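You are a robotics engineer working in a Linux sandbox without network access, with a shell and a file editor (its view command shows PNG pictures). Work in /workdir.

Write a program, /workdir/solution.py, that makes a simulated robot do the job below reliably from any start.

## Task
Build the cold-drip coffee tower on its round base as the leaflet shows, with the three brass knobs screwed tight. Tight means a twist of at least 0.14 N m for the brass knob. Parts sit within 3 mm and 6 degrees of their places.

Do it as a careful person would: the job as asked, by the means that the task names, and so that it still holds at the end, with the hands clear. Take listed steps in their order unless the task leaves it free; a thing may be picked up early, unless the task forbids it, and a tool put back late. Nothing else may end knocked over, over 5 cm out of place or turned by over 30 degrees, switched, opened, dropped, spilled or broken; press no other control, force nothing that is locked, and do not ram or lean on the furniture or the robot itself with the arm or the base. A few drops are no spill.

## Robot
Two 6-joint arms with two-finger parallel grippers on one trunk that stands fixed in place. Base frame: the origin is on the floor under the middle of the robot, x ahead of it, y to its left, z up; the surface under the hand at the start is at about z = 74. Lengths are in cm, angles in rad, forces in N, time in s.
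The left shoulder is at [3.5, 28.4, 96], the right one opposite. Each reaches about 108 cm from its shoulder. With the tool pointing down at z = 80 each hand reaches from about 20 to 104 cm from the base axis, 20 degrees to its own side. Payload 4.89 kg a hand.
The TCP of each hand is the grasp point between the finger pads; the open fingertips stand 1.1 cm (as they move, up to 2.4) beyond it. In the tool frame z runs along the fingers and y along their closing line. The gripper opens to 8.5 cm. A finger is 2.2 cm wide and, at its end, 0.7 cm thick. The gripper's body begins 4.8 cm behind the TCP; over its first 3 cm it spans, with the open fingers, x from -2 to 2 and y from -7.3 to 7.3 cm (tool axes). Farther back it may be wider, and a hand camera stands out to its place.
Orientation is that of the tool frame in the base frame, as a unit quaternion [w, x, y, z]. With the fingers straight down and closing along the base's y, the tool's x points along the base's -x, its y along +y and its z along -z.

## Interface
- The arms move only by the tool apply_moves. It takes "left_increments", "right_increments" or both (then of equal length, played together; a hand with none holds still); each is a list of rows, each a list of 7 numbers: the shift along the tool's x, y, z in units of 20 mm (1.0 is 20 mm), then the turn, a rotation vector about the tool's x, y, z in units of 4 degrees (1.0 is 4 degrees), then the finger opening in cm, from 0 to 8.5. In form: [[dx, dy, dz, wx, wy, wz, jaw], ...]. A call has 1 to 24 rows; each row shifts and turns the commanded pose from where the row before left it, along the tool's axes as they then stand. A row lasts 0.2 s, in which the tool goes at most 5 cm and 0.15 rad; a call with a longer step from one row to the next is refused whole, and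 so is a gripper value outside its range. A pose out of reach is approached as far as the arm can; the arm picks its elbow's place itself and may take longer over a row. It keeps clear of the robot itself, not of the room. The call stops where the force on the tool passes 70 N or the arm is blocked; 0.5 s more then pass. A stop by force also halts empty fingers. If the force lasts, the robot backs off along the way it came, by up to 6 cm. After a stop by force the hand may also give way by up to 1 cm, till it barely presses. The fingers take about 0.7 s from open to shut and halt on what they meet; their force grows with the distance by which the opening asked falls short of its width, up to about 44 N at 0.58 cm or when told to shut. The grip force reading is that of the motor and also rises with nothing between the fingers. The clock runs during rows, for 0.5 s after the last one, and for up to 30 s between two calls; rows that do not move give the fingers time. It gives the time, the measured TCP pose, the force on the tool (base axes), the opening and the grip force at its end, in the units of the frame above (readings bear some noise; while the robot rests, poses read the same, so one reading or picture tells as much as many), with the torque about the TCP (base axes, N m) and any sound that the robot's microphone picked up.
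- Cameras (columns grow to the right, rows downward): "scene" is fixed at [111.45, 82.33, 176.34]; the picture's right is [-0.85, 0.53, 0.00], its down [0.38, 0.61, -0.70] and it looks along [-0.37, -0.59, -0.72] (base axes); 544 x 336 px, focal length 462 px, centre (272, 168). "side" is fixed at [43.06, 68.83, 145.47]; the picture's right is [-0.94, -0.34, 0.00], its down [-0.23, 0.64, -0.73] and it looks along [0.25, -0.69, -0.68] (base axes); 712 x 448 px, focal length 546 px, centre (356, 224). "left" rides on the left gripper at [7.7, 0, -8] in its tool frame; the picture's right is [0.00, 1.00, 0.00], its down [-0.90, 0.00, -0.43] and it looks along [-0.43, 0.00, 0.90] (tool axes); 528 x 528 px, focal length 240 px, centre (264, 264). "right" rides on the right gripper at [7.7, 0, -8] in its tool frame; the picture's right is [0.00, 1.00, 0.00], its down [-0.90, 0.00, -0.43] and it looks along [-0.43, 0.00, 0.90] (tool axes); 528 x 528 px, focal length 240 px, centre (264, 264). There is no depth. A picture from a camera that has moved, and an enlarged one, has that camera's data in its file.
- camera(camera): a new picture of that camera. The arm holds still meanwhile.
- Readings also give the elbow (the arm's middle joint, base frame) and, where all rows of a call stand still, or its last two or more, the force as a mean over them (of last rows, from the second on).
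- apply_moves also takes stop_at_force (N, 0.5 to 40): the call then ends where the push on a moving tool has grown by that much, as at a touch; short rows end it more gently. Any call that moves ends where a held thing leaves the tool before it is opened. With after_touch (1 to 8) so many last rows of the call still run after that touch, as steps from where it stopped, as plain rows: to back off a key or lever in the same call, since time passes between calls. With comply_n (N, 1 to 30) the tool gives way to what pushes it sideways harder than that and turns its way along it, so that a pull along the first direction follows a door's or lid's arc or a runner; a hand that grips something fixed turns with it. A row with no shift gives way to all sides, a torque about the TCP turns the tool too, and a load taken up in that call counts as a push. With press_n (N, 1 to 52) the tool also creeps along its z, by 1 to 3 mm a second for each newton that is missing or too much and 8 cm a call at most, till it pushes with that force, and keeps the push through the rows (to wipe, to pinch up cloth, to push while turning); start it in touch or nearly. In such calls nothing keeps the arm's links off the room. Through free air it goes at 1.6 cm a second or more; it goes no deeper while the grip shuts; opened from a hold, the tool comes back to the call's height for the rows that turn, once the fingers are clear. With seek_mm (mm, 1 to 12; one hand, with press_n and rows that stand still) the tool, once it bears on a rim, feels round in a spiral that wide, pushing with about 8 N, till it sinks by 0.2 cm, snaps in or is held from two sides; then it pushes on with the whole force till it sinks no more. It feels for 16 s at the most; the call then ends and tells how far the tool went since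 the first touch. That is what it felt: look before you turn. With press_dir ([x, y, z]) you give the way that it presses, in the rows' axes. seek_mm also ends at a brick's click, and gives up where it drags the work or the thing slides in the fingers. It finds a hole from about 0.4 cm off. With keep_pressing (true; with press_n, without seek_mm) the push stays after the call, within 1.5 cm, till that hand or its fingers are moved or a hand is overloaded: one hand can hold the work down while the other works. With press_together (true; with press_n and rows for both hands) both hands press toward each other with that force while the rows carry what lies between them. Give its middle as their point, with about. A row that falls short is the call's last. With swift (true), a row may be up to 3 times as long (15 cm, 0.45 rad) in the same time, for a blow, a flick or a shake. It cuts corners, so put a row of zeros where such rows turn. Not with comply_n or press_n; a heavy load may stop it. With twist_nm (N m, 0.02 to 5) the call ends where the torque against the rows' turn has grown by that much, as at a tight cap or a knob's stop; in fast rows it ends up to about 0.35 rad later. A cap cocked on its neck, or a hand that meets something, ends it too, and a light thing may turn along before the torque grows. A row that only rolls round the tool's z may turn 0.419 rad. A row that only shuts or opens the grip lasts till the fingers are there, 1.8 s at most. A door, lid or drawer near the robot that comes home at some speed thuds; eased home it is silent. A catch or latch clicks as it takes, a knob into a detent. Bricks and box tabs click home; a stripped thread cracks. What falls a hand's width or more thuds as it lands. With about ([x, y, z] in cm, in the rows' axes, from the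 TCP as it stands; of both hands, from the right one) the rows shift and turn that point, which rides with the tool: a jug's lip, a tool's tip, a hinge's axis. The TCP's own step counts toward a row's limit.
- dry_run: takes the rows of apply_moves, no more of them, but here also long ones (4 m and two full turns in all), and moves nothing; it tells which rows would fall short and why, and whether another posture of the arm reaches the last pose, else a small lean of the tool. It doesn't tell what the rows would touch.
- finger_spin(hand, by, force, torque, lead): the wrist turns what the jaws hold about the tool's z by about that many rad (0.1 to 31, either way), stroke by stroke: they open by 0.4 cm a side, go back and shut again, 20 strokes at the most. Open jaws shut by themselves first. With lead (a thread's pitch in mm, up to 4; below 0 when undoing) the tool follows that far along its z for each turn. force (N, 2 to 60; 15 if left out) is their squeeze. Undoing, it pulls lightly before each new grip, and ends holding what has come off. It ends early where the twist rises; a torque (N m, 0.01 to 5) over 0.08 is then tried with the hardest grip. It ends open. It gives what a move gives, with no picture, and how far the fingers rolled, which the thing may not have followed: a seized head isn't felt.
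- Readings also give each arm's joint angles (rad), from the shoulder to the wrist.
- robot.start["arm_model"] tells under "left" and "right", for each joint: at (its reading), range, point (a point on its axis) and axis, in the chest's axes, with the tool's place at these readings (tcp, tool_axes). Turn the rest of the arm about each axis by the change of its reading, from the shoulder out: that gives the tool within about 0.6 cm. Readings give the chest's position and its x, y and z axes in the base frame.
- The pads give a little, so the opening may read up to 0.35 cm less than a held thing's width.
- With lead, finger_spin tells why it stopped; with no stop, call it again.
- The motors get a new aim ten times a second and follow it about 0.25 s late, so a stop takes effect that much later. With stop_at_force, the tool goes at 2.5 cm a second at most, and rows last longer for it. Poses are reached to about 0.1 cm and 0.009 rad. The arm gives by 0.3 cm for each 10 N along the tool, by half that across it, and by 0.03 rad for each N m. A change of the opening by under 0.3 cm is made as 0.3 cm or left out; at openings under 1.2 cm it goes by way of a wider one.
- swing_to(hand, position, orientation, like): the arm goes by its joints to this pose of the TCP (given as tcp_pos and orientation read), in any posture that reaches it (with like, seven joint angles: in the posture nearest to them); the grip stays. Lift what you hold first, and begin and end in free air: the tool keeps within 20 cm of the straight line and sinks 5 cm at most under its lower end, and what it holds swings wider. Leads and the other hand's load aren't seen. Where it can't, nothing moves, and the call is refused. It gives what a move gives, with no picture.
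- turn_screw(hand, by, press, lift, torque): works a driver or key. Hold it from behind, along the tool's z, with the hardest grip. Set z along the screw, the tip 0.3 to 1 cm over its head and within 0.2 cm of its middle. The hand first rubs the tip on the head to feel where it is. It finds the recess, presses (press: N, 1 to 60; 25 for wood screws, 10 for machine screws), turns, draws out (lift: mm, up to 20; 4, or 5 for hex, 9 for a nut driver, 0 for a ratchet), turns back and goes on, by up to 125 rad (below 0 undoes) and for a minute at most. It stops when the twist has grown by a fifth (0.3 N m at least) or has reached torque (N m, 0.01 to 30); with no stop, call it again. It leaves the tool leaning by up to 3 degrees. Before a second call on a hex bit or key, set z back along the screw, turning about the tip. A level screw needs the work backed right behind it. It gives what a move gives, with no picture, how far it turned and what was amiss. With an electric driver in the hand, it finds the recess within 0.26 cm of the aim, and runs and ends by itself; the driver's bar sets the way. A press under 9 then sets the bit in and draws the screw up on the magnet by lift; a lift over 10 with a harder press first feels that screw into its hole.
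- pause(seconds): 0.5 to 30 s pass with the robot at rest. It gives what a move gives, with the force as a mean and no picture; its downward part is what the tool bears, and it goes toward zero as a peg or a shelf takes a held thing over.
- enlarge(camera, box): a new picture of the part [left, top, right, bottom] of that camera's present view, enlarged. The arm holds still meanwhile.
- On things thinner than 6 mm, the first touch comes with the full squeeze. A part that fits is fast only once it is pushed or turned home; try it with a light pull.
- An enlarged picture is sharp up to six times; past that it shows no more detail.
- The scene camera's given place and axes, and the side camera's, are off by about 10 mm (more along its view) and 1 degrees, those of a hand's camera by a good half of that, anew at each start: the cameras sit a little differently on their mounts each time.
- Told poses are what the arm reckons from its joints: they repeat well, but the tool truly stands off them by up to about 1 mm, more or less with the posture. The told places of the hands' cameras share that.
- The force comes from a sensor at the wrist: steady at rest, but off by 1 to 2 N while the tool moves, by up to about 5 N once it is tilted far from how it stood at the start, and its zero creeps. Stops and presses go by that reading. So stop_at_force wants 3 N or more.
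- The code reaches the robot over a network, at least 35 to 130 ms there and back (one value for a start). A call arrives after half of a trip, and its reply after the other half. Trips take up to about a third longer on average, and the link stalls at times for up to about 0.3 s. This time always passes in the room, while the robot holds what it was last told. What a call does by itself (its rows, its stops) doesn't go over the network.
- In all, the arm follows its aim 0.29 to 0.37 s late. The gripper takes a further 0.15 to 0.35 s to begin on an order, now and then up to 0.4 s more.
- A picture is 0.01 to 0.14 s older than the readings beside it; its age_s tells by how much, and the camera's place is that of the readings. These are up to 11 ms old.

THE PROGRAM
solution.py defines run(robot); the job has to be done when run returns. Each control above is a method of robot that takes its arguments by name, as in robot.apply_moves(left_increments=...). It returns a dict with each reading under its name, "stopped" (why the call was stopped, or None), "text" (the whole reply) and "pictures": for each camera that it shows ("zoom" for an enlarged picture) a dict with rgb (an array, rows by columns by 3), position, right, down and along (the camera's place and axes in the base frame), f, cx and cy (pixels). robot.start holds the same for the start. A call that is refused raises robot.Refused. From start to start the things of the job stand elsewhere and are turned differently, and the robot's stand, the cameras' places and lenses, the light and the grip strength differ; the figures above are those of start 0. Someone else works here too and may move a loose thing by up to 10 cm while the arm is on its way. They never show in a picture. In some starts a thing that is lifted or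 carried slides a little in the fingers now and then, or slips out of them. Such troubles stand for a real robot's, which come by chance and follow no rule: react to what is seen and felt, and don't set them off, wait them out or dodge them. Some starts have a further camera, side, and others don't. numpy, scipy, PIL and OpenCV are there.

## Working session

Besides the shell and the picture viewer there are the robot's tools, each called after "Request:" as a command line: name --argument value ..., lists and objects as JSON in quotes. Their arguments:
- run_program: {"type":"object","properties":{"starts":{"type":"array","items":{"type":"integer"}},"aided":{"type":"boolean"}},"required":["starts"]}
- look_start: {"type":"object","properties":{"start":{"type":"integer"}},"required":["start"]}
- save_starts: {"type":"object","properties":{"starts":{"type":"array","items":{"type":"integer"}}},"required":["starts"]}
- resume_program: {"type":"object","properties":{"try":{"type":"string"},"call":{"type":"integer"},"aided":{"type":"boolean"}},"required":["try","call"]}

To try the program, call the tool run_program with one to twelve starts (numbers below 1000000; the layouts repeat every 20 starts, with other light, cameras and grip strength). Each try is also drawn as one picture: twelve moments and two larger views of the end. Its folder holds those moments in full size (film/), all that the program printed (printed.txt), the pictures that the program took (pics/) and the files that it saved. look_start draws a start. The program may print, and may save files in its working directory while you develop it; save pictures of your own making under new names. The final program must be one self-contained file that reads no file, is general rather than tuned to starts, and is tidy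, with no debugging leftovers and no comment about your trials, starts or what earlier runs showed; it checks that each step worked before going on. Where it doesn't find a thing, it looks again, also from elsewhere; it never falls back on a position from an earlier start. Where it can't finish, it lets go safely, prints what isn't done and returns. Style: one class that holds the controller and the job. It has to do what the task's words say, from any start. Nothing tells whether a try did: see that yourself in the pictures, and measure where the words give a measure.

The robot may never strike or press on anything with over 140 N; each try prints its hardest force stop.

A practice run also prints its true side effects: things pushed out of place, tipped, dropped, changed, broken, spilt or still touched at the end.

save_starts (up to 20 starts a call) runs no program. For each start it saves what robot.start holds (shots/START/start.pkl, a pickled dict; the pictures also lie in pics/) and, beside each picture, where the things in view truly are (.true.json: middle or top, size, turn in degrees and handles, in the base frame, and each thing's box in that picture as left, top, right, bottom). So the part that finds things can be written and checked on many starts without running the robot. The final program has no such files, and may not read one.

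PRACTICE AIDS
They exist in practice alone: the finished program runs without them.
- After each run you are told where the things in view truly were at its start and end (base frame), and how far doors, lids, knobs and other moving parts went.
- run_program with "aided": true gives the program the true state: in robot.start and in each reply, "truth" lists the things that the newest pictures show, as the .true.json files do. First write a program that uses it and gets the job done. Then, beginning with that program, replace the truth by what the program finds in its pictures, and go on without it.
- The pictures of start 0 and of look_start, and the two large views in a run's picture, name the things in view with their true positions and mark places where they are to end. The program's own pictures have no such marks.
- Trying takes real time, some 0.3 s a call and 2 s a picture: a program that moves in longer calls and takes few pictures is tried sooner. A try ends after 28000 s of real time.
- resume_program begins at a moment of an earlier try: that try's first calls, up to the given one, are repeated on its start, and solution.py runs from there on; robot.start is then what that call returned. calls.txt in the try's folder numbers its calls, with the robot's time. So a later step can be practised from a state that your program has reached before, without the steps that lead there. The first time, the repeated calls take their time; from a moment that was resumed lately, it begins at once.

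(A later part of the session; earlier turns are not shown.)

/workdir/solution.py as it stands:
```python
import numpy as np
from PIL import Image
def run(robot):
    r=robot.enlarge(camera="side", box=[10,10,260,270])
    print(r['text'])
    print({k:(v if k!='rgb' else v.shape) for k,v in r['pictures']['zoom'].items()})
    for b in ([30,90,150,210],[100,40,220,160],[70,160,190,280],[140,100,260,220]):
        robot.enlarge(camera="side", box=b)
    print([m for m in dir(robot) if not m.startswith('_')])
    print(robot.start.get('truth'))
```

View /workdir/runs/002_start0/pics/001_zoom.png

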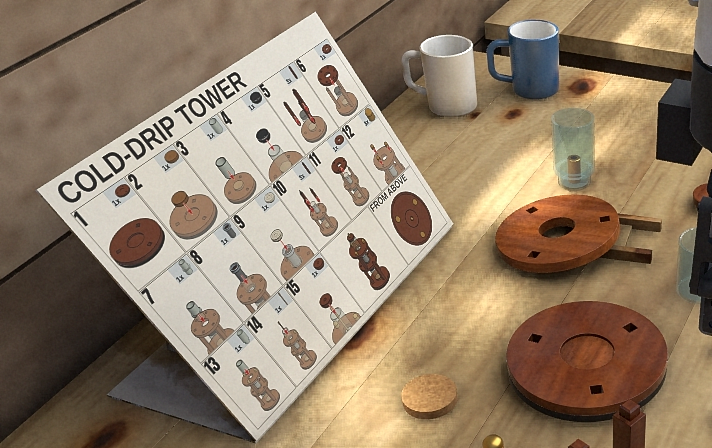

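View /workdir/runs/002_start0/pics/002_zoom.png

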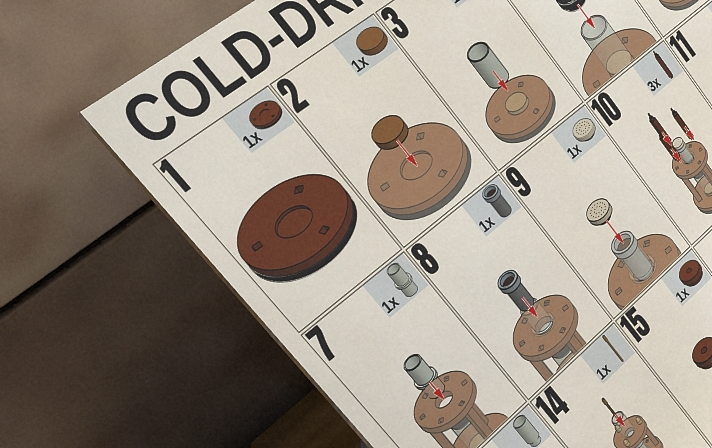

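View /workdir/runs/002_start0/film.png

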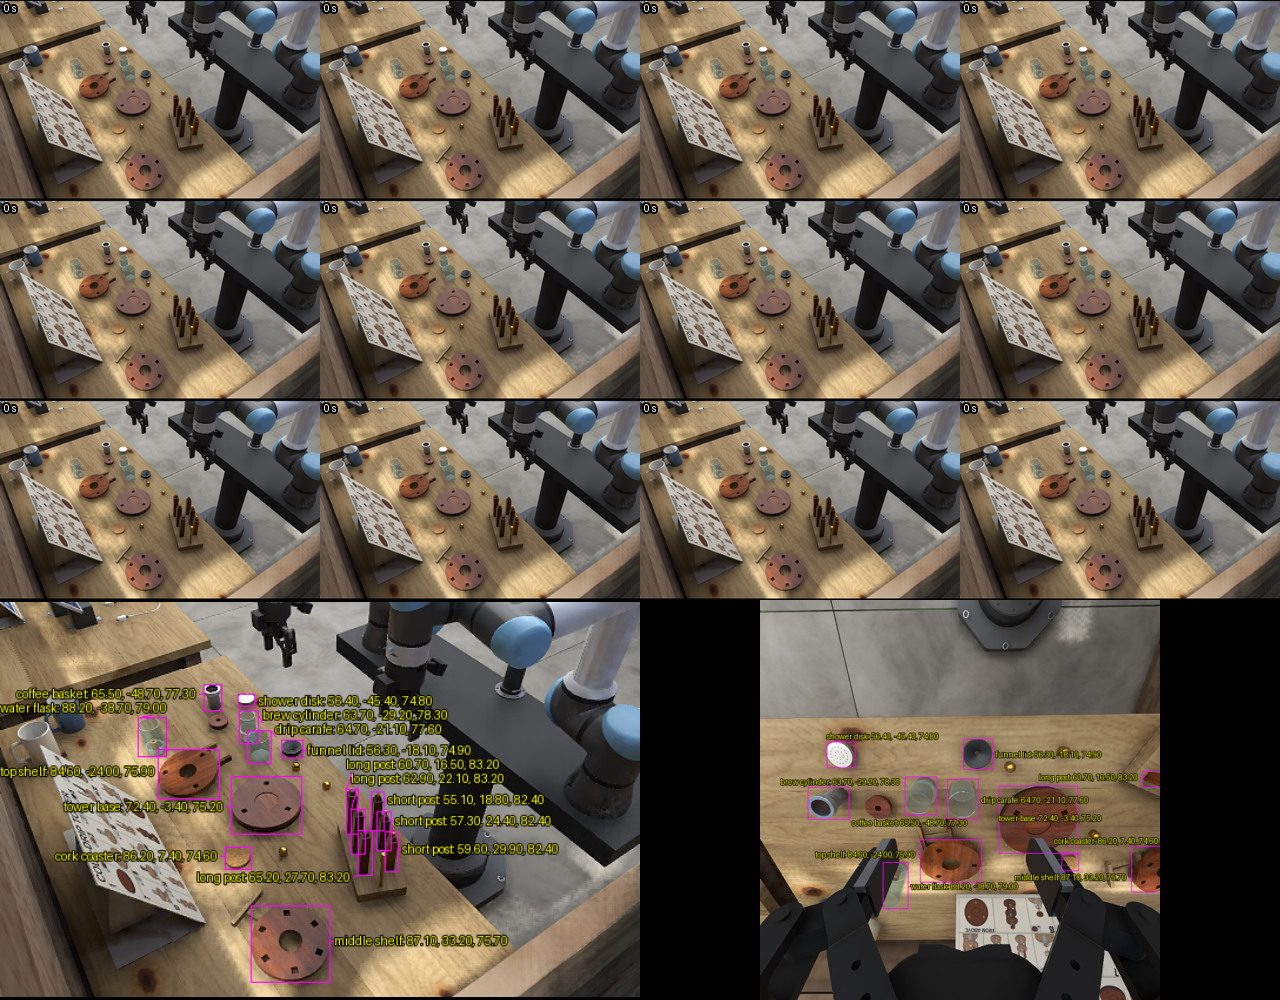

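```bash
cd /workdir; mkdir -p v; cat > tools_m.py <<'E'
import pickle, json, numpy as np
from PIL import Image, ImageDraw
def load(s): return pickle.load(open(f'shots/{s}/start.pkl','rb'))
def truth(s):
    out=[]
    for c in ['scene','side','left','right']:
        try: t=json.load(open(f'shots/{s}/pics/000_{c}.true.json'))['things']
        except Exception: continue
        for x in t:
            if not any(x['name']==o['name'] and x['centre']==o['centre'] for o in out): out.append(x)
    return out
E
python3 -c "
from tools_m import *
for k in range(2):
  im=Image.new('RGB',(544*3,336*4))
  for i in range(12):
    s=k*12+i
    if s>=20: break
    a=Image.fromarray(load(s)['pictures']['scene']['rgb']); ImageDraw.Draw(a).text((5,5),str(s),fill='yellow')
    im.paste(a,(544*(i%3),336*(i//3)))
  im.save(f'v/scenes{k}.png')
for s in range(20):
    d=load(s); print(s,list(d['pictures']),d['left_tcp_pos'],d['right_tcp_pos'],d['chest position'],[ (round(p['f']),p['rgb'].shape) for p in d['pictures'].values()])
    for x in truth(s): print('    ',x['name'],x['centre'],x['size'],x['yaw'],x['tilt'],x['foot_top_z'], x.get('handles',''))
" > v/truths.txt; head -120 v/truths.txt; grep -v '^  ' v/truths.txt
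```

```text
0 ['scene', 'right', 'left', 'side'] [52.48, 19.59, 107.81] [56.78, -21.34, 103.64] [0.01, -0.0, 96.0] [(462, (336, 544, 3)), (240, (528, 528, 3)), (240, (528, 528, 3)), (546, (448, 712, 3))]
     tower base [72.4, -3.4, 75.2] [17.6, 17.6, 2.4] -90.0 0 [74.0, 76.4] 
     long post [65.2, 27.7, 83.2] [2.0, 2.0, 14.7] -112.0 0 [75.9, 90.6] 
     long post [62.9, 22.1, 83.2] [2.0, 2.0, 14.7] -112.0 0 [75.9, 90.6] 
     long post [60.7, 16.5, 83.2] [2.0, 2.0, 14.7] -112.0 0 [75.9, 90.6] 
     short post [59.6, 29.9, 82.4] [2.0, 2.0, 13.1] -112.0 0 [75.9, 89.0] 
     short post [57.3, 24.4, 82.4] [2.0, 2.0, 13.1] -112.0 0 [75.9, 89.0] 
     short post [55.1, 18.8, 82.4] [2.0, 2.0, 13.1] -112.0 0 [75.9, 89.0] 
     middle shelf [87.1, 33.2, 75.7] [15.9, 15.9, 1.4] 97.0 7 [73.8, 77.6] 
     top shelf [84.6, -24.0, 75.9] [15.9, 15.9, 1.4] -5.0 9 [73.8, 78.1] 
     cork coaster [86.2, 7.4, 74.6] [5.8, 5.8, 1.2] 102.0 0 [74.0, 75.2] 
     drip carafe [64.7, -21.1, 77.6] [5.8, 5.8, 7.3] 172.0 0 [74.0, 81.3] 
     funnel lid [56.3, -18.1, 74.9] [5.6, 5.6, 1.8] 104.0 0 [74.0, 75.8] 
     brew cylinder [63.7, -29.2, 78.3] [5.6, 5.6, 8.6] 171.0 0 [74.0, 82.6] 
     coffee basket [65.5, -48.7, 77.3] [4.8, 4.8, 6.7] 64.0 0 [74.0, 80.7] 
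     shower disk [56.4, -45.4, 74.8] [5.0, 5.0, 1.6] 114.0 0 [74.0, 75.6] 
     water flask [88.2, -38.7, 79.0] [5.7, 5.7, 10.0] 33.0 0 [74.0, 84.0] 
1 ['scene', 'right', 'left', 'side'] [61.83, 30.46, 102.3] [53.16, -17.69, 106.88] [0.0, -0.01, 96.0] [(462, (336, 544, 3)), (240, (528, 528, 3)), (240, (528, 528, 3)), (615, (448, 712, 3))]
     tower base [66.4, -1.9, 75.2] [17.6, 17.6, 2.4] -103.0 0 [74.0, 76.4] 
     long post [63.7, 31.9, 83.2] [2.0, 2.0, 14.7] -102.0 0 [75.9, 90.6] 
     long post [62.4, 26.1, 83.2] [2.0, 2.0, 14.7] -102.0 0 [75.9, 90.6] 
     long post [61.2, 20.2, 83.2] [2.0, 2.0, 14.7] -102.0 0 [75.9, 90.6] 
     short post [57.8, 33.2, 82.4] [2.0, 2.0, 13.1] -102.0 0 [75.9, 89.0] 
     short post [56.6, 27.3, 82.4] [2.0, 2.0, 13.1] -102.0 0 [75.9, 89.0] 
     short post [55.3, 21.5, 82.4] [2.0, 2.0, 13.1] -102.0 0 [75.9, 89.0] 
     middle shelf [76.2, 26.2, 76.3] [15.9, 15.9, 1.4] -105.0 0 [75.6, 77.0] 
     top shelf [75.2, -30.1, 76.0] [15.9, 15.9, 1.4] -104.0 9 [73.8, 78.1] 
     cork coaster [83.5, 6.0, 74.6] [5.8, 5.8, 1.2] -46.0 0 [74.0, 75.2] 
     drip carafe [51.9, -2.8, 77.6] [5.8, 5.8, 7.3] -94.0 0 [74.0, 81.3] 
     funnel lid [45.3, -11.2, 74.9] [5.6, 5.6, 1.8] 49.0 0 [74.0, 75.8] 
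     brew cylinder [52.3, -24.9, 78.3] [5.6, 5.6, 8.6] 99.0 0 [74.0, 82.6] 
     coffee basket [43.0, -23.5, 77.3] [4.8, 4.8, 6.7] -117.0 0 [74.0, 80.7] 
     shower disk [62.3, -40.9, 74.8] [5.0, 5.0, 1.6] 44.0 0 [74.0, 75.6] 
     water flask [47.6, -33.0, 79.0] [5.7, 5.7, 10.0] 163.0 0 [74.0, 84.0] 
2 ['scene', 'right', 'left', 'side'] [57.49, 40.85, 103.7] [64.43, -20.41, 108.51] [0.0, -0.01, 96.0] [(307, (336, 544, 3)), (240, (528, 528, 3)), (240, (528, 528, 3)), (569, (448, 712, 3))]
     tower base [67.5, 10.7, 75.2] [17.6, 17.6, 2.4] -81.0 0 [74.0, 76.4] 
     long post [59.3, 38.9, 83.2] [2.0, 2.0, 14.7] -78.0 0 [75.9, 90.6] 
     long post [60.5, 33.1, 83.2] [2.0, 2.0, 14.7] -78.0 0 [75.9, 90.6] 
     long post [61.8, 27.2, 83.2] [2.0, 2.0, 14.7] -78.0 0 [75.9, 90.6] 
     short post [53.4, 37.7, 82.4] [2.0, 2.0, 13.1] -78.0 0 [75.9, 89.0] 
     short post [54.7, 31.8, 82.4] [2.0, 2.0, 13.1] -78.0 0 [75.9, 89.0] 
     short post [55.9, 25.9, 82.4] [2.0, 2.0, 13.1] -78.0 0 [75.9, 89.0] 
     middle shelf [77.5, 42.8, 75.8] [15.9, 15.9, 1.4] -86.0 8 [73.9, 77.7] 
     top shelf [90.6, -18.6, 76.1] [15.9, 15.9, 1.4] -53.0 10 [73.4, 78.7] 
     cork coaster [85.3, -0.9, 74.6] [5.8, 5.8, 1.2] 132.0 0 [74.0, 75.2] 
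     drip carafe [54.3, 0.7, 77.6] [5.8, 5.8, 7.3] 6.0 0 [74.0, 81.3] 
     funnel lid [54.9, -7.7, 74.9] [5.6, 5.6, 1.8] -138.0 0 [74.0, 75.8] 
     brew cylinder [70.9, -6.7, 78.3] [5.6, 5.6, 8.6] 9.0 0 [74.0, 82.6] 
     coffee basket [58.3, -36.4, 77.3] [4.8, 4.8, 6.7] -127.0 0 [74.0, 80.7] 
     shower disk [62.1, -15.7, 74.8] [5.0, 5.0, 1.6] 26.0 0 [74.0, 75.6] 
     water flask [67.8, -34.3, 79.0] [5.7, 5.7, 10.0] -39.0 0 [74.0, 84.0] 
3 ['scene', 'right', 'left', 'side'] [64.38, 29.91, 102.36] [65.82, -33.38, 108.55] [-0.01, 0.0, 95.98] [(319, (336, 544, 3)), (240, (528, 528, 3)), (240, (528, 528, 3)), (615, (448, 712, 3))]
     tower base [72.3, -2.2, 75.2] [17.6, 17.6, 2.4] -75.0 0 [74.0, 76.4] 
     long post [61.4, 26.9, 83.2] [2.0, 2.0, 14.7] -80.0 0 [75.9, 90.6] 
     long post [62.4, 21.0, 83.2] [2.0, 2.0, 14.7] -80.0 0 [75.9, 90.6] 
     long post [63.5, 15.1, 83.2] [2.0, 2.0, 14.7] -80.0 0 [75.9, 90.6] 
     short post [55.5, 25.9, 82.4] [2.0, 2.0, 13.1] -80.0 0 [75.9, 89.0] 
     short post [56.5, 20.0, 82.4] [2.0, 2.0, 13.1] -80.0 0 [75.9, 89.0] 
     short post [57.6, 14.1, 82.4] [2.0, 2.0, 13.1] -80.0 0 [75.9, 89.0] 
     middle shelf [79.5, 31.2, 75.9] [15.9, 15.9, 1.4] -180.0 9 [73.8, 78.0] 
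     top shelf [86.1, -22.7, 76.3] [15.9, 15.9, 1.4] 115.0 0 [75.6, 77.0] 
     cork coaster [91.6, 7.6, 74.6] [5.8, 5.8, 1.2] -132.0 0 [74.0, 75.2] 
     drip carafe [70.4, -20.1, 77.6] [5.8, 5.8, 7.3] -67.0 0 [74.0, 81.3] 
     funnel lid [71.5, -36.1, 74.9] [5.6, 5.6, 1.8] -136.0 0 [74.0, 75.8] 
     brew cylinder [61.8, -23.8, 78.3] [5.6, 5.6, 8.6] -128.0 0 [74.0, 82.6] 
     coffee basket [61.3, -37.8, 77.3] [4.8, 4.8, 6.7] -162.0 0 [74.0, 80.7] 
     shower disk [80.9, -50.7, 74.8] [5.0, 5.0, 1.6] -22.0 0 [74.0, 75.6] 
     water flask [89.1, -41.0, 79.0] [5.7, 5.7, 10.0] 49.0 0 [74.0, 84.0] 
4 ['scene', 'right', 'left', 'side'] [54.63, 43.17, 101.42] [55.27, -9.29, 105.53] [0.0, -0.0, 96.0] [(462, (336, 544, 3)), (240, (528, 528, 3)), (240, (528, 528, 3)), (462, (448, 712, 3))]
     tower base [71.9, 17.1, 75.2] [17.6, 17.6, 2.4] -76.0 0 [74.0, 76.4] 
     long post [56.8, 45.6, 83.2] [2.0, 2.0, 14.7] -76.0 0 [75.9, 90.6] 
     long post [58.2, 39.7, 83.2] [2.0, 2.0, 14.7] -76.0 0 [75.9, 90.6] 
     long post [59.7, 33.9, 83.2] [2.0, 2.0, 14.7] -76.0 0 [75.9, 90.6] 
     short post [51.0, 44.1, 82.4] [2.0, 2.0, 13.1] -76.0 0 [75.9, 89.0] 
     short post [52.4, 38.3, 82.4] [2.0, 2.0, 13.1] -76.0 0 [75.9, 89.0] 
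     short post [53.8, 32.5, 82.4] [2.0, 2.0, 13.1] -76.0 0 [75.9, 89.0] 
     middle shelf [75.0, 51.0, 75.8] [15.9, 15.9, 1.4] -14.0 8 [73.6, 77.9] 
     top shelf [88.5, -5.9, 76.3] [15.9, 15.9, 1.4] -99.0 0 [75.6, 77.0] 
     cork coaster [69.4, 32.3, 74.6] [5.8, 5.8, 1.2] -79.0 0 [74.0, 75.2] 
     drip carafe [62.3, -3.3, 77.6] [5.8, 5.8, 7.3] -90.0 0 [74.0, 81.3] 
     funnel lid [59.2, 7.0, 74.9] [5.6, 5.6, 1.8] -97.0 0 [74.0, 75.8] 
     brew cylinder [82.0, -34.6, 78.3] [5.6, 5.6, 8.6] -115.0 0 [74.0, 82.6] 
     coffee basket [60.1, -11.9, 77.3] [4.8, 4.8, 6.7] -76.0 0 [74.0, 80.7] 
     shower disk [80.5, -25.5, 74.8] [5.0, 5.0, 1.6] -62.0 0 [74.0, 75.6] 
     water flask [66.6, -18.1, 79.0] [5.7, 5.7, 10.0] 173.0 0 [74.0, 84.0] 
5 ['scene', 'right', 'left', 'side'] [53.21, 17.56, 102.25] [69.77, -33.84, 99.66] [0.03, 0.01, 96.01] [(406, (336, 544, 3)), (240, (528, 528, 3)), (240, (528, 528, 3)), (519, (448, 712, 3))]
     tower base [58.2, -3.7, 75.2] [17.6, 17.6, 2.4] -104.0 0 [74.0, 76.4] 
     long post [53.7, 28.7, 83.2] [2.0, 2.0, 14.7] -88.0 0 [75.9, 90.6] 
     long post [53.9, 22.7, 83.2] [2.0, 2.0, 14.7] -88.0 0 [75.9, 90.6] 
     long post [54.2, 16.7, 83.2] [2.0, 2.0, 14.7] -88.0 0 [75.9, 90.6] 
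     short post [47.7, 28.5, 82.4] [2.0, 2.0, 13.1] -88.0 0 [75.9, 89.0] 
     short post [47.9, 22.5, 82.4] [2.0, 2.0, 13.1] -88.0 0 [75.9, 89.0] 
     short post [48.2, 16.5, 82.4] [2.0, 2.0, 13.1] -88.0 0 [75.9, 89.0] 
     middle shelf [75.7, 20.6, 76.2] [15.9, 15.9, 1.4] 118.0 11 [73.6, 78.8] 
     top shelf [77.5, -26.4, 75.9] [15.9, 15.9, 1.4] -97.0 9 [73.7, 78.0] 
     cork coaster [81.5, -5.5, 74.6] [5.8, 5.8, 1.2] 53.0 0 [74.0, 75.2] 
     drip carafe [64.5, -41.8, 77.6] [5.8, 5.8, 7.3] -119.0 0 [74.0, 81.3] 
     funnel lid [49.1, -18.9, 74.9] [5.6, 5.6, 1.8] -109.0 0 [74.0, 75.8] 
     brew cylinder [55.1, -27.8, 78.3] [5.6, 5.6, 8.6] 6.0 0 [74.0, 82.6] 
     coffee basket [45.7, -36.2, 77.3] [4.8, 4.8, 6.7] -106.0 0 [74.0, 80.7] 
     shower disk [59.8, -56.9, 74.8] [5.0, 5.0, 1.6] 96.0 0 [74.0, 75.6] 
     water flask [54.4, -45.0, 79.0] [5.7, 5.7, 10.0] -128.0 0 [74.0, 84.0] 
6 ['scene', 'right', 'left', 'side'] [62.92, 12.61, 102.1] [61.8, -48.92, 105.25] [0.0, -0.01, 96.0] [(462, (336, 544, 3)), (240, (528, 528, 3)), (240, (528, 528, 3)), (485, (448, 712, 3))]
     tower base [68.2, -17.4, 75.2] [17.6, 17.6, 2.4] -105.0 0 [74.0, 76.4] 
     long post [65.9, 14.6, 83.2] [2.0, 2.0, 14.7] -93.0 0 [75.9, 90.6] 
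     long post [65.6, 8.6, 83.2] [2.0, 2.0, 14.7] -93.0 0 [75.9, 90.6] 
     long post [65.3, 2.6, 83.2] [2.0, 2.0, 14.7] -93.0 0 [75.9, 90.6] 
     short post [59.9, 14.9, 82.4] [2.0, 2.0, 13.1] -93.0 0 [75.9, 89.0] 
     short post [59.6, 8.9, 82.4] [2.0, 2.0, 13.1] -93.0 0 [75.9, 89.0] 
     short post [59.3, 2.9, 82.4] [2.0, 2.0, 13.1] -93.0 0 [75.9, 89.0] 
     middle shelf [88.7, 5.3, 76.3] [15.9, 15.9, 1.4] -126.0 0 [75.6, 77.0] 
     top shelf [76.2, -45.6, 75.8] [15.9, 15.9, 1.4] 136.0 8 [74.0, 77.7] 
     cork coaster [85.2, -16.5, 74.6] [5.8, 5.8, 1.2] 133.0 0 [74.0, 75.2] 
     drip carafe [57.2, -32.9, 77.6] [5.8, 5.8, 7.3] -102.0 0 [74.0, 81.3] 
     funnel lid [48.8, -31.2, 74.9] [5.6, 5.6, 1.8] -120.0 0 [74.0, 75.8] 
     brew cylinder [56.1, -43.3, 78.3] [5.6, 5.6, 8.6] -102.0 0 [74.0, 82.6] 
     coffee basket [65.0, -63.3, 77.3] [4.8, 4.8, 6.7] 168.0 0 [74.0, 80.7] 
     shower disk [48.9, -40.8, 74.8] [5.0, 5.0, 1.6] 76.0 0 [74.0, 75.6] 
     water flask [58.1, -53.2, 79.0] [5.7, 5.7, 10.0] -102.0 0 [74.0, 84.0] 
7 ['scene', 'right', 'left', 'side'] [64.32, 39.85, 103.22] [53.02, -18.23, 107.01] [-0.01, -0.02, 96.01] [(375, (336, 544, 3)), (240, (528, 528, 3)), (240, (528, 528, 3)), (385, (448, 712, 3))]
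0 ['scene', 'right', 'left', 'side'] [52.48, 19.59, 107.81] [56.78, -21.34, 103.64] [0.01, -0.0, 96.0] [(462, (336, 544, 3)), (240, (528, 528, 3)), (240, (528, 528, 3)), (546, (448, 712, 3))]
1 ['scene', 'right', 'left', 'side'] [61.83, 30.46, 102.3] [53.16, -17.69, 106.88] [0.0, -0.01, 96.0] [(462, (336, 544, 3)), (240, (528, 528, 3)), (240, (528, 528, 3)), (615, (448, 712, 3))]
2 ['scene', 'right', 'left', 'side'] [57.49, 40.85, 103.7] [64.43, -20.41, 108.51] [0.0, -0.01, 96.0] [(307, (336, 544, 3)), (240, (528, 528, 3)), (240, (528, 528, 3)), (569, (448, 712, 3))]
3 ['scene', 'right', 'left', 'side'] [64.38, 29.91, 102.36] [65.82, -33.38, 108.55] [-0.01, 0.0, 95.98] [(319, (336, 544, 3)), (240, (528, 528, 3)), (240, (528, 528, 3)), (615, (448, 712, 3))]
4 ['scene', 'right', 'left', 'side'] [54.63, 43.17, 101.42] [55.27, -9.29, 105.53] [0.0, -0.0, 96.0] [(462, (336, 544, 3)), (240, (528, 528, 3)), (240, (528, 528, 3)), (462, (448, 712, 3))]
5 ['scene', 'right', 'left', 'side'] [53.21, 17.56, 102.25] [69.77, -33.84, 99.66] [0.03, 0.01, 96.01] [(406, (336, 544, 3)), (240, (528, 528, 3)), (240, (528, 528, 3)), (519, (448, 712, 3))]
6 ['scene', 'right', 'left', 'side'] [62.92, 12.61, 102.1] [61.8, -48.92, 105.25] [0.0, -0.01, 96.0] [(462, (336, 544, 3)), (240, (528, 528, 3)), (240, (528, 528, 3)), (485, (448, 712, 3))]
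7 ['scene', 'right', 'left', 'side'] [64.32, 39.85, 103.22] [53.02, -18.23, 107.01] [-0.01, -0.02, 96.01] [(375, (336, 544, 3)), (240, (528, 528, 3)), (240, (528, 528, 3)), (385, (448, 712, 3))]
8 ['scene', 'right', 'left', 'side'] [57.53, 20.64, 104.34] [55.5, -25.52, 101.78] [-0.0, -0.01, 95.99] [(416, (336, 544, 3)), (240, (528, 528, 3)), (240, (528, 528, 3)), (529, (448, 712, 3))]
9 ['scene', 'right', 'left', 'side'] [51.04, 23.26, 104.42] [56.53, -23.26, 102.76] [0.0, 0.01, 96.01] [(437, (336, 544, 3)), (240, (528, 528, 3)), (240, (528, 528, 3)), (373, (448, 712, 3))]
10 ['scene', 'right', 'left', 'side'] [60.42, 19.98, 106.49] [60.32, -24.46, 107.58] [0.0, -0.02, 96.0] [(462, (336, 544, 3)), (240, (528, 528, 3)), (240, (528, 528, 3)), (478, (448, 712, 3))]
11 ['scene', 'right', 'left', 'side'] [65.21, 19.6, 104.56] [58.48, -23.13, 108.39] [0.01, -0.01, 96.01] [(407, (336, 544, 3)), (240, (528, 528, 3)), (240, (528, 528, 3)), (615, (448, 712, 3))]
12 ['scene', 'right', 'left', 'side'] [51.61, 21.92, 108.33] [55.35, -23.59, 99.1] [-0.0, -0.0, 96.01] [(454, (336, 544, 3)), (240, (528, 528, 3)), (240, (528, 528, 3)), (498, (448, 712, 3))]
13 ['scene', 'right', 'left', 'side'] [50.88, 23.42, 108.16] [57.72, -14.2, 103.15] [0.0, 0.01, 96.01] [(437, (336, 544, 3)), (240, (528, 528, 3)), (240, (528, 528, 3)), (534, (448, 712, 3))]
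14 ['scene', 'right', 'left', 'side'] [54.79, 12.0, 108.41] [51.7, -38.85, 103.2] [0.0, 0.01, 96.01] [(329, (336, 544, 3)), (240, (528, 528, 3)), (240, (528, 528, 3)), (517, (448, 712, 3))]
15 ['scene', 'right', 'left', 'side'] [69.49, 26.39, 102.04] [65.19, -30.89, 104.21] [-0.0, -0.0, 96.01] [(358, (336, 544, 3)), (240, (528, 528, 3)), (240, (528, 528, 3)), (487, (448, 712, 3))]
16 ['scene', 'right', 'left', 'side'] [54.63, 42.47, 104.99] [54.97, -11.03, 107.68] [-0.0, -0.01, 96.01] [(457, (336, 544, 3)), (240, (528, 528, 3)), (240, (528, 528, 3)), (463, (448, 712, 3))]
17 ['scene', 'right', 'left', 'side'] [60.96, 27.47, 101.55] [59.65, -28.6, 101.4] [-0.0, -0.0, 96.02] [(462, (336, 544, 3)), (240, (528, 528, 3)), (240, (528, 528, 3)), (558, (448, 712, 3))]
18 ['scene', 'right', 'left', 'side'] [57.71, 19.9, 107.36] [58.07, -22.29, 106.99] [0.02, -0.0, 96.0] [(422, (336, 544, 3)), (240, (528, 528, 3)), (240, (528, 528, 3)), (541, (448, 712, 3))]
19 ['scene', 'right', 'left', 'side'] [66.92, 28.78, 108.17] [61.54, -35.42, 101.03] [0.01, 0.01, 95.99] [(423, (336, 544, 3)), (240, (528, 528, 3)), (240, (528, 528, 3)), (450, (448, 712, 3))]
```

View /workdir/v/scenes0.png

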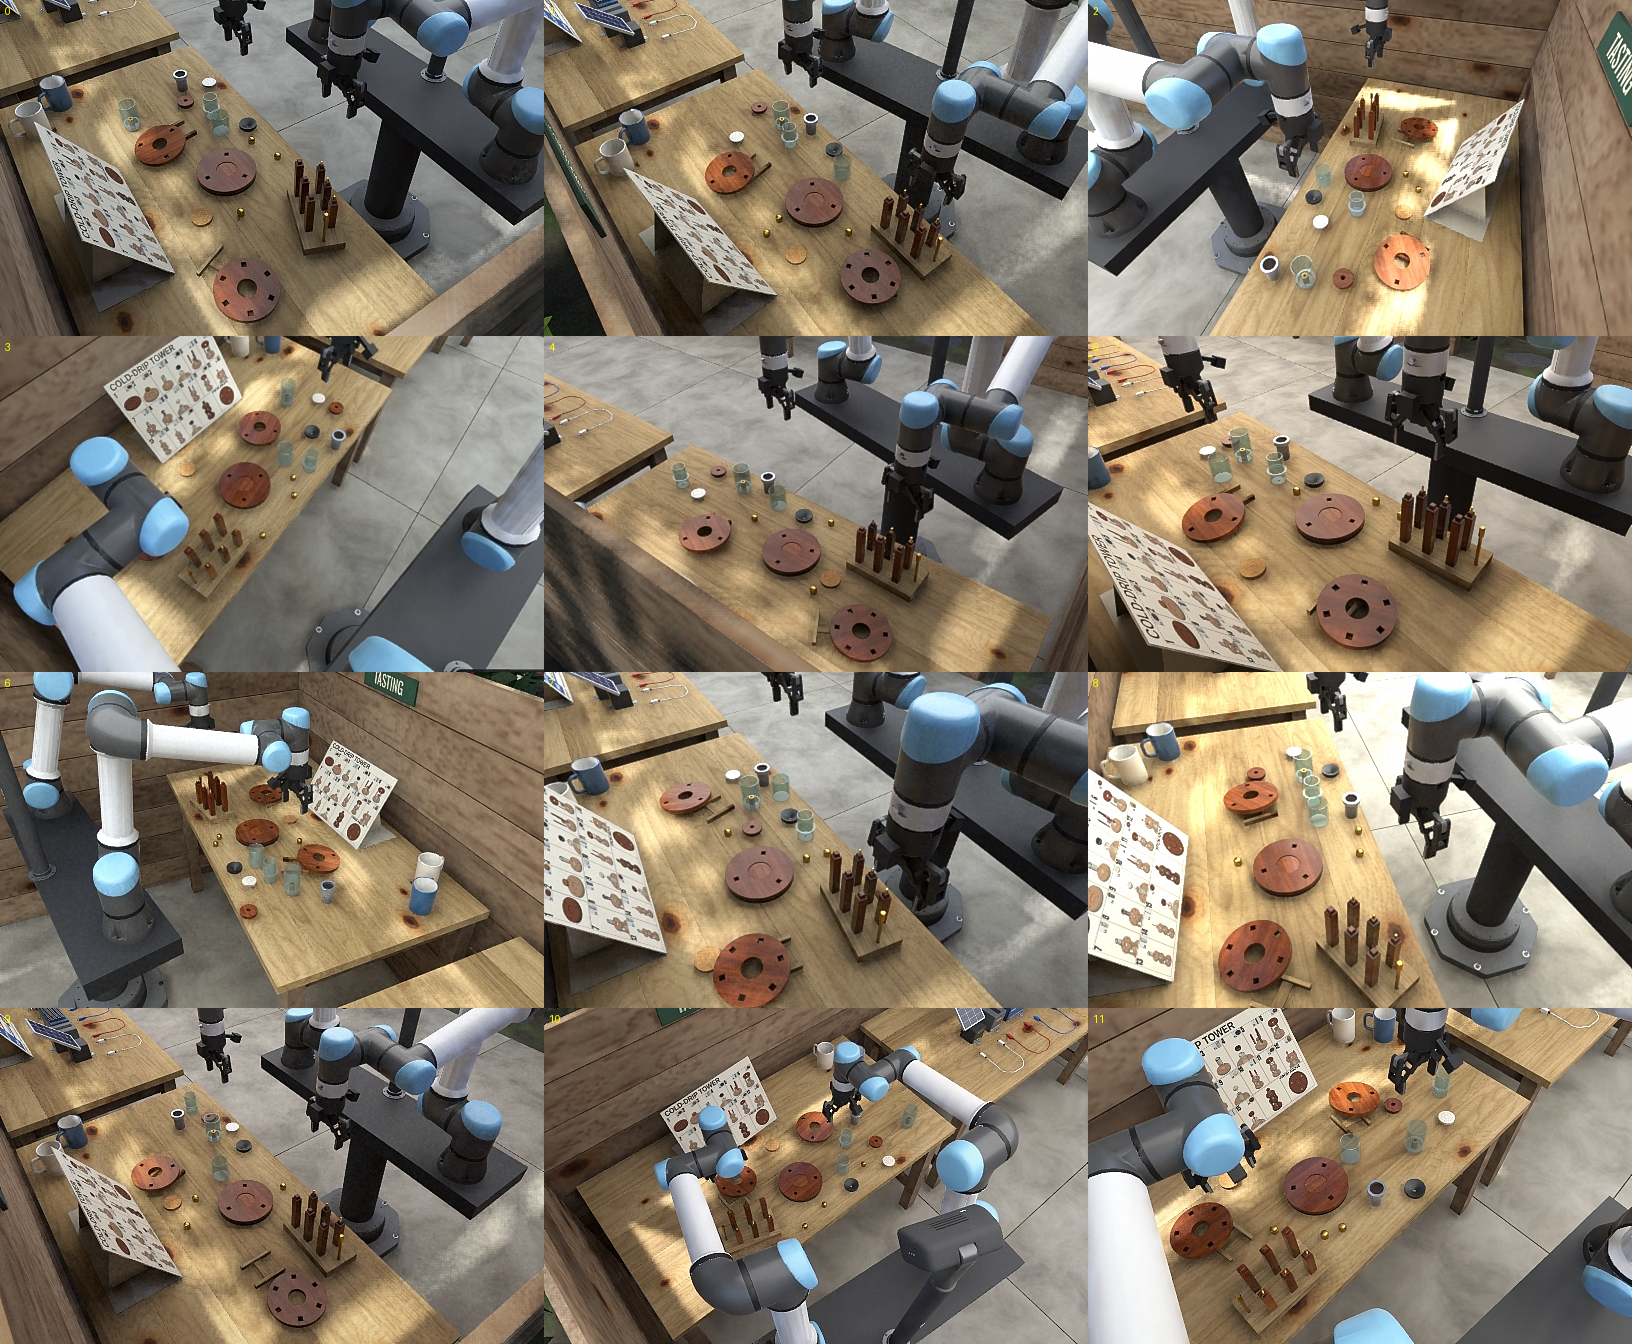

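```bash
cd /workdir; cat > lib0.py <<'E'
import numpy as np, cv2
from scipy.spatial.transform import Rotation as Rot
from PIL import Image
DOWN=np.array([[-1.,0,0],[0,1,0],[0,0,-1]])
def Rz(a): return Rot.from_euler('z',a,degrees=True).as_matrix()
def Ry(a): return Rot.from_euler('y',a,degrees=True).as_matrix()
def Rx(a): return Rot.from_euler('x',a,degrees=True).as_matrix()
def q2R(q): return Rot.from_quat([q[1],q[2],q[3],q[0]]).as_matrix()
def R2q(R):
    q=Rot.from_matrix(R).as_quat(); return [q[3],q[0],q[1],q[2]]
class C:
    def __init__(s,robot):
        s.r=robot; s.last=robot.start
        s.jaw={h:s.last[h+'_finger_gap'] for h in('left','right')}
    def pose(s,h): return np.array(s.last[h+'_tcp_pos']), q2R(s.last[h+'_orientation'])
    def rows(s,p0,R0,p1,R1,jaw,step=4.0,ang=0.14):
        rv=Rot.from_matrix(R0.T@R1).as_rotvec()
        n=int(max(1,np.ceil(np.linalg.norm(p1-p0)/step),np.ceil(np.linalg.norm(rv)/ang)))
        out=[];R=R0
        for i in range(n):
            d=R.T@(p1-p0)/n
            out.append([*(d/2),*(np.degrees(rv/n)/4),jaw]); R=R@Rot.from_rotvec(rv/n).as_matrix()
        return [[float(v) for v in r] for r in out]
    def move(s,h,p,R=None,jaw=None,step=4.0,ang=0.14,**kw):
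        p0,R0=s.pose(h)
        if R is None:R=R0
        if jaw is not None: s.jaw[h]=jaw
        rows=s.rows(p0,R0,np.array(p,float),R,s.jaw[h],step,ang)
        for i in range(0,len(rows),24):
            s.last=s.r.apply_moves(**{h+'_increments':rows[i:i+24]},**kw)
            if s.last['stopped']: break
        return s.last
    def grip(s,h,jaw):
        s.jaw[h]=jaw
        s.last=s.r.apply_moves(**{h+'_increments':[[0,0,0,0,0,0,jaw]]}); return s.last
    def cam(s,h): return s.r.camera(camera=h)['pictures'][h]
    def zoom(s,h,pic,P,half):
        u,v=proj(pic,P)
        return s.r.enlarge(camera=h,box=[int(max(0,u-half)),int(max(0,v-half)),int(min(528,u+half)),int(min(528,v+half))])['pictures']['zoom']
    def look_from(s,h,target,dist,yaw=0,elev=90):
        a=Rz(yaw)@np.array([np.cos(np.radians(elev)),0,-np.sin(np.radians(elev))])
        R=Rz(yaw)@Ry(-(64.5-elev))@DOWN
        cam=np.array(target)-a*dist
        return cam-R@np.array([7.7,0,-8]),R
def proj(pic,P):
    d=np.asarray(P,float)-pic['position']
    z=d@pic['along']
    return np.stack([pic['cx']+pic['f']*(d@pic['right'])/z, pic['cy']+pic['f']*(d@pic['down'])/z],-1)
def back(pic,uv,z):
    uv=np.asarray(uv,float)
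    d=pic['along']+((uv[...,0:1]-pic['cx'])*pic['right']+(uv[...,1:2]-pic['cy'])*pic['down'])/pic['f']
    return pic['position']+d*((z-pic['position'][2])/d[...,2:3])
E
cat > mk.sh <<'E'
#!/bin/bash
cat lib0.py $1 > solution.py
E
chmod +x mk.sh
cat > e1.py <<'E'
def run(robot):
    c=C(robot)
    p,R=c.look_from('right',[103,-2,85],38,0,40)
    print(p)
    r=c.move('right',p,R); print(r['text']); print(r.keys(), r['pictures'].keys())
    pic=c.cam('right')
    for b in ([100,130,430,400],):
        robot.enlarge(camera='right',box=b)
E
./mk.sh e1.py
```

```text
(no output)
```

Request:
run_program --starts '[0]'

```text
start 0: the program ran to its end; ended at 3 s after 3 calls; force stops 0; side effects: none; picture: runs/003_start0/film.png
truly, at the start (base frame, cm): tower base middle [72.4, -3.4, 75.2], turned -90.0 degrees; long post middle [65.2, 27.7, 83.2], turned -112.0 degrees; long post middle [62.9, 22.1, 83.2], turned -112.0 degrees; long post middle [60.7, 16.5, 83.2], turned -112.0 degrees; short post middle [59.6, 29.9, 82.4], turned -112.0 degrees; short post middle [57.3, 24.4, 82.4], turned -112.0 degrees; short post middle [55.1, 18.8, 82.4], turned -112.0 degrees; middle shelf middle [87.1, 33.2, 75.7], turned 97.0 degrees; top shelf middle [84.6, -24.0, 75.9], turned -5.0 degrees; cork coaster middle [86.2, 7.4, 74.6], turned 102.0 degrees; drip carafe middle [64.7, -21.1, 77.6], turned 172.0 degrees; funnel lid middle [56.3, -18.1, 74.9], turned 104.0 degrees; brew cylinder middle [63.7, -29.2, 78.3], turned 171.0 degrees; coffee basket middle [65.5, -48.7, 77.3], turned 64.0 degrees; shower disk middle [56.4, -45.4, 74.8], turned 114.0 degrees; water flask middle [88.2, -38.7, 79.0], turned 33.0 degrees
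truly, at the end (base frame, cm): tower base middle [72.4, -3.4, 75.2], turned -90.0 degrees; long post middle [65.2, 27.7, 83.2], turned -112.0 degrees; long post middle [62.9, 22.1, 83.2], turned -112.0 degrees; long post middle [60.7, 16.5, 83.2], turned -112.0 degrees; short post middle [59.6, 29.9, 82.4], turned -112.0 degrees; short post middle [57.3, 24.4, 82.4], turned -112.0 degrees; short post middle [55.1, 18.8, 82.4], turned -112.0 degrees; middle shelf middle [87.1, 33.2, 75.7], turned 97.0 degrees; top shelf middle [84.6, -24.0, 75.9], turned -5.0 degrees; cork coaster middle [86.2, 7.4, 74.6], turned 102.0 degrees; drip carafe middle [64.7, -21.1, 77.6], turned 172.0 degrees; funnel lid middle [56.3, -18.1, 74.9], turned 104.0 degrees; brew cylinder middle [63.7, -29.2, 78.3], turned 171.0 degrees; shower disk middle [56.4, -45.4, 74.8], turned 114.0 degrees; water flask middle [88.2, -38.7, 79.0], turned 33.0 degrees; valve stem middle [64.0, 32.7, 81.1], turned -112.0 degrees
[ 84.21455889  -2.         105.33937697]
t: 2.7
left_tcp_pos: [52.48, 19.64, 107.81]
left_orientation: [0.0, 0.0, 1.0, 0.0]
left_ft_force: [-0.1, -0.2, -0.4]
left_moment: [0.03, -0.01, 0.01]
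left_finger_gap: 8.5
left_finger_force: 0.0
left_joint angles: [0.185, 0.028, 0.0, 1.709, 1.737, 1.571, 0.185]
left_elbow: [7.0, 41.09, 138.48]
right_tcp_pos: [84.21, -1.93, 105.27]
right_orientation: [0.211, 0.0, 0.977, -0.001]
right_ft_force: [-0.7, 1.4, 0.9]
right_moment: [-0.19, -0.06, -0.09]
right_finger_gap: 8.5
right_finger_force: 0.1
right_joint angles: [0.361, 0.773, 0.0, 0.874, 2.049, 1.719, 0.332]
right_elbow: [33.49, -30.79, 126.4]
right joints allow a turn about the tool's z of: [2.618, -3.316]
chest position: [0.02, -0.01, 96.0]
chest axes: [[1.0, 0.0001, 0.0], [-0.0001, 1.0, 0.0001], [0.0, -0.0001, 1.0]]
dict_keys(['stopped', 'text', 't', 'left_tcp_pos', 'left_orientation', 'left_ft_force', 'left_moment', 'left_finger_gap', 'left_finger_force', 'left_joint angles', 'left_elbow', 'right_tcp_pos', 'right_orientation', 'right_ft_force', 'right_moment', 'right_finger_gap', 'right_finger_force', 'right_joint angles', 'right_elbow', "right joints allow a turn about the tool's z of", 'chest position', 'chest axes', 'pictures']) dict_keys([])
```

```bash
cd /workdir; ls runs/003_start0/pics
```

```text
000_left.json
000_left.png
000_right.json
000_right.png
000_scene.json
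000_scene.png
000_side.json
000_side.png
002_right.json
002_right.png
003_zoom.json
003_zoom.png
```

View /workdir/runs/003_start0/pics/002_zoom.png

```text
The path /workdir/runs/003_start0/pics/002_zoom.png does not exist. Please provide a valid path.
```

View /workdir/runs/003_start0/pics/003_zoom.png

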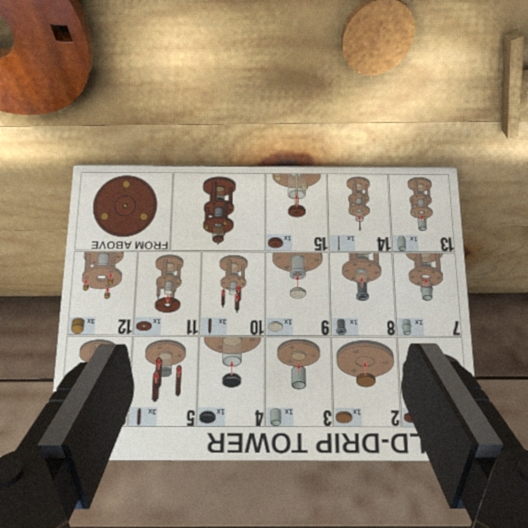

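```bash
cd /workdir; cat > e1.py <<'E'
def save(name,pic,flip=True):
    a=pic['rgb']
    Image.fromarray(a[::-1,::-1] if flip else a).save(name+'.png')
def run(robot):
    c=C(robot)
    p,R=c.look_from('right',[108,-2,92],40,0,35)
    r=c.move('right',p,R)
    pic=c.cam('right'); save('leaf',pic)
    k=0
    for v in (120,190,260):
      for u in (170,235,300,365):
        save('leaf_%d'%k,robot.enlarge(camera='right',box=[u-45,v-45,u+45,v+45])['pictures']['zoom']);k+=1
    c.move('right',[60,-25,105],DOWN)
    for name,P,yaw,el,half in [('carafe',[64.7,-21.1,77.6],10,50,70),('funnel',[56.3,-18.1,74.9],10,45,60),('brew',[63.7,-29.2,78.3],0,50,70),('basket',[65.5,-48.7,77.3],0,45,70),('disk',[56.4,-45.4,74.8],0,40,60),('lid',[65.5,-38.5,75],0,50,60),('flask',[88.2,-38.7,79],0,45,80),('top',[84.6,-24,76],0,55,130),('cork',[86.2,7.4,74.6],0,55,60),('base',[72.4,-3.4,75.2],0,60,130),('knob',[58,-10,75],0,45,40)]:
        p,R=c.look_from('right',P,24,yaw,el)
        c.move('right',p,R)
        pic=c.cam('right'); save(name,c.zoom('right',pic,P,half))
        c.move('right',p+[0,0,8],R)
    c.move('right',[60,-35,105],DOWN)
    for name,P,yaw,el,half,d in [('rack',[60,24,83],-22,45,130,32),('rack2',[62,28,85],-80,45,90,30),('mid',[87,33,76],0,55,150,26)]:
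        p,R=c.look_from('left',P,d,yaw,el)
        c.move('left',p,R)
        pic=c.cam('left'); save(name,c.zoom('left',pic,P,half))
E
./mk.sh e1.py
```

```text
(no output)
```

Request:
run_program --starts '[0]'

```text
start 0: the program ran to its end; ended at 57 s after 69 calls; force stops 0; side effects: none; picture: runs/004_start0/film.png
truly, at the start (base frame, cm): tower base middle [72.4, -3.4, 75.2], turned -90.0 degrees; long post middle [65.2, 27.7, 83.2], turned -112.0 degrees; long post middle [62.9, 22.1, 83.2], turned -112.0 degrees; long post middle [60.7, 16.5, 83.2], turned -112.0 degrees; short post middle [59.6, 29.9, 82.4], turned -112.0 degrees; short post middle [57.3, 24.4, 82.4], turned -112.0 degrees; short post middle [55.1, 18.8, 82.4], turned -112.0 degrees; middle shelf middle [87.1, 33.2, 75.7], turned 97.0 degrees; top shelf middle [84.6, -24.0, 75.9], turned -5.0 degrees; cork coaster middle [86.2, 7.4, 74.6], turned 102.0 degrees; drip carafe middle [64.7, -21.1, 77.6], turned 172.0 degrees; funnel lid middle [56.3, -18.1, 74.9], turned 104.0 degrees; brew cylinder middle [63.7, -29.2, 78.3], turned 171.0 degrees; coffee basket middle [65.5, -48.7, 77.3], turned 64.0 degrees; shower disk middle [56.4, -45.4, 74.8], turned 114.0 degrees; water flask middle [88.2, -38.7, 79.0], turned 33.0 degrees
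truly, at the end (base frame, cm): tower base middle [72.4, -3.4, 75.2], turned -90.0 degrees; long post middle [65.2, 27.7, 83.2], turned -112.0 degrees; long post middle [62.9, 22.1, 83.2], turned -112.0 degrees; long post middle [60.7, 16.5, 83.2], turned -112.0 degrees; short post middle [59.6, 29.9, 82.4], turned -112.0 degrees; short post middle [57.3, 24.4, 82.4], turned -112.0 degrees; short post middle [55.1, 18.8, 82.4], turned -112.0 degrees; middle shelf middle [87.1, 33.2, 75.7], turned 97.0 degrees; top shelf middle [84.6, -24.0, 75.9], turned -5.0 degrees; cork coaster middle [86.2, 7.4, 74.6], turned 102.0 degrees; drip carafe middle [64.7, -21.1, 77.6], turned 172.0 degrees; funnel lid middle [56.3, -18.1, 74.9], turned 104.0 degrees; brew cylinder middle [63.7, -29.2, 78.3], turned 171.0 degrees; coffee basket middle [65.5, -48.7, 77.3], turned 64.0 degrees; shower disk middle [56.4, -45.4, 74.8], turned 114.0 degrees; water flask middle [88.2, -38.7, 79.0], turned 33.0 degrees
```

```bash
cd /workdir; ls runs/004_start0; cat > mont.py <<'E'
import sys
from PIL import Image, ImageDraw
out=sys.argv[1]; n=int(sys.argv[2]); w=int(sys.argv[3]); fs=sys.argv[4:]
ims=[Image.open(f).convert('RGB') for f in fs]
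h=int(w*ims[0].height/ims[0].width)
M=Image.new('RGB',(w*n,h*((len(ims)+n-1)//n)))
for i,a in enumerate(ims):
    a=a.resize((w,h),Image.LANCZOS); ImageDraw.Draw(a).text((3,3),fs[i].split('/')[-1][:-4],fill='yellow')
    M.paste(a,(w*(i%n),h*(i//n)))
M.save(out)
E
cd runs/004_start0; python3 ../../mont.py ../../v/a.png 4 480 $(for i in 11 10 9 8 7 6 5 4 3 2 1 0; do find . -name leaf_$i.png; done); python3 ../../mont.py ../../v/b.png 4 480 $(for i in carafe funnel brew basket disk lid flask top cork base knob rack rack2 mid; do find . -name $i.png; done)
```

```text
base.png
basket.png
brew.png
calls.txt
carafe.png
cork.png
disk.png
film
film.png
flask.png
funnel.png
knob.png
leaf.png
leaf_0.png
leaf_1.png
leaf_10.png
leaf_11.png
leaf_2.png
leaf_3.png
leaf_4.png
leaf_5.png
leaf_6.png
leaf_7.png
leaf_8.png
leaf_9.png
lid.png
mid.png
pics
printed.txt
rack.png
rack2.png
solution.py
top.png
```

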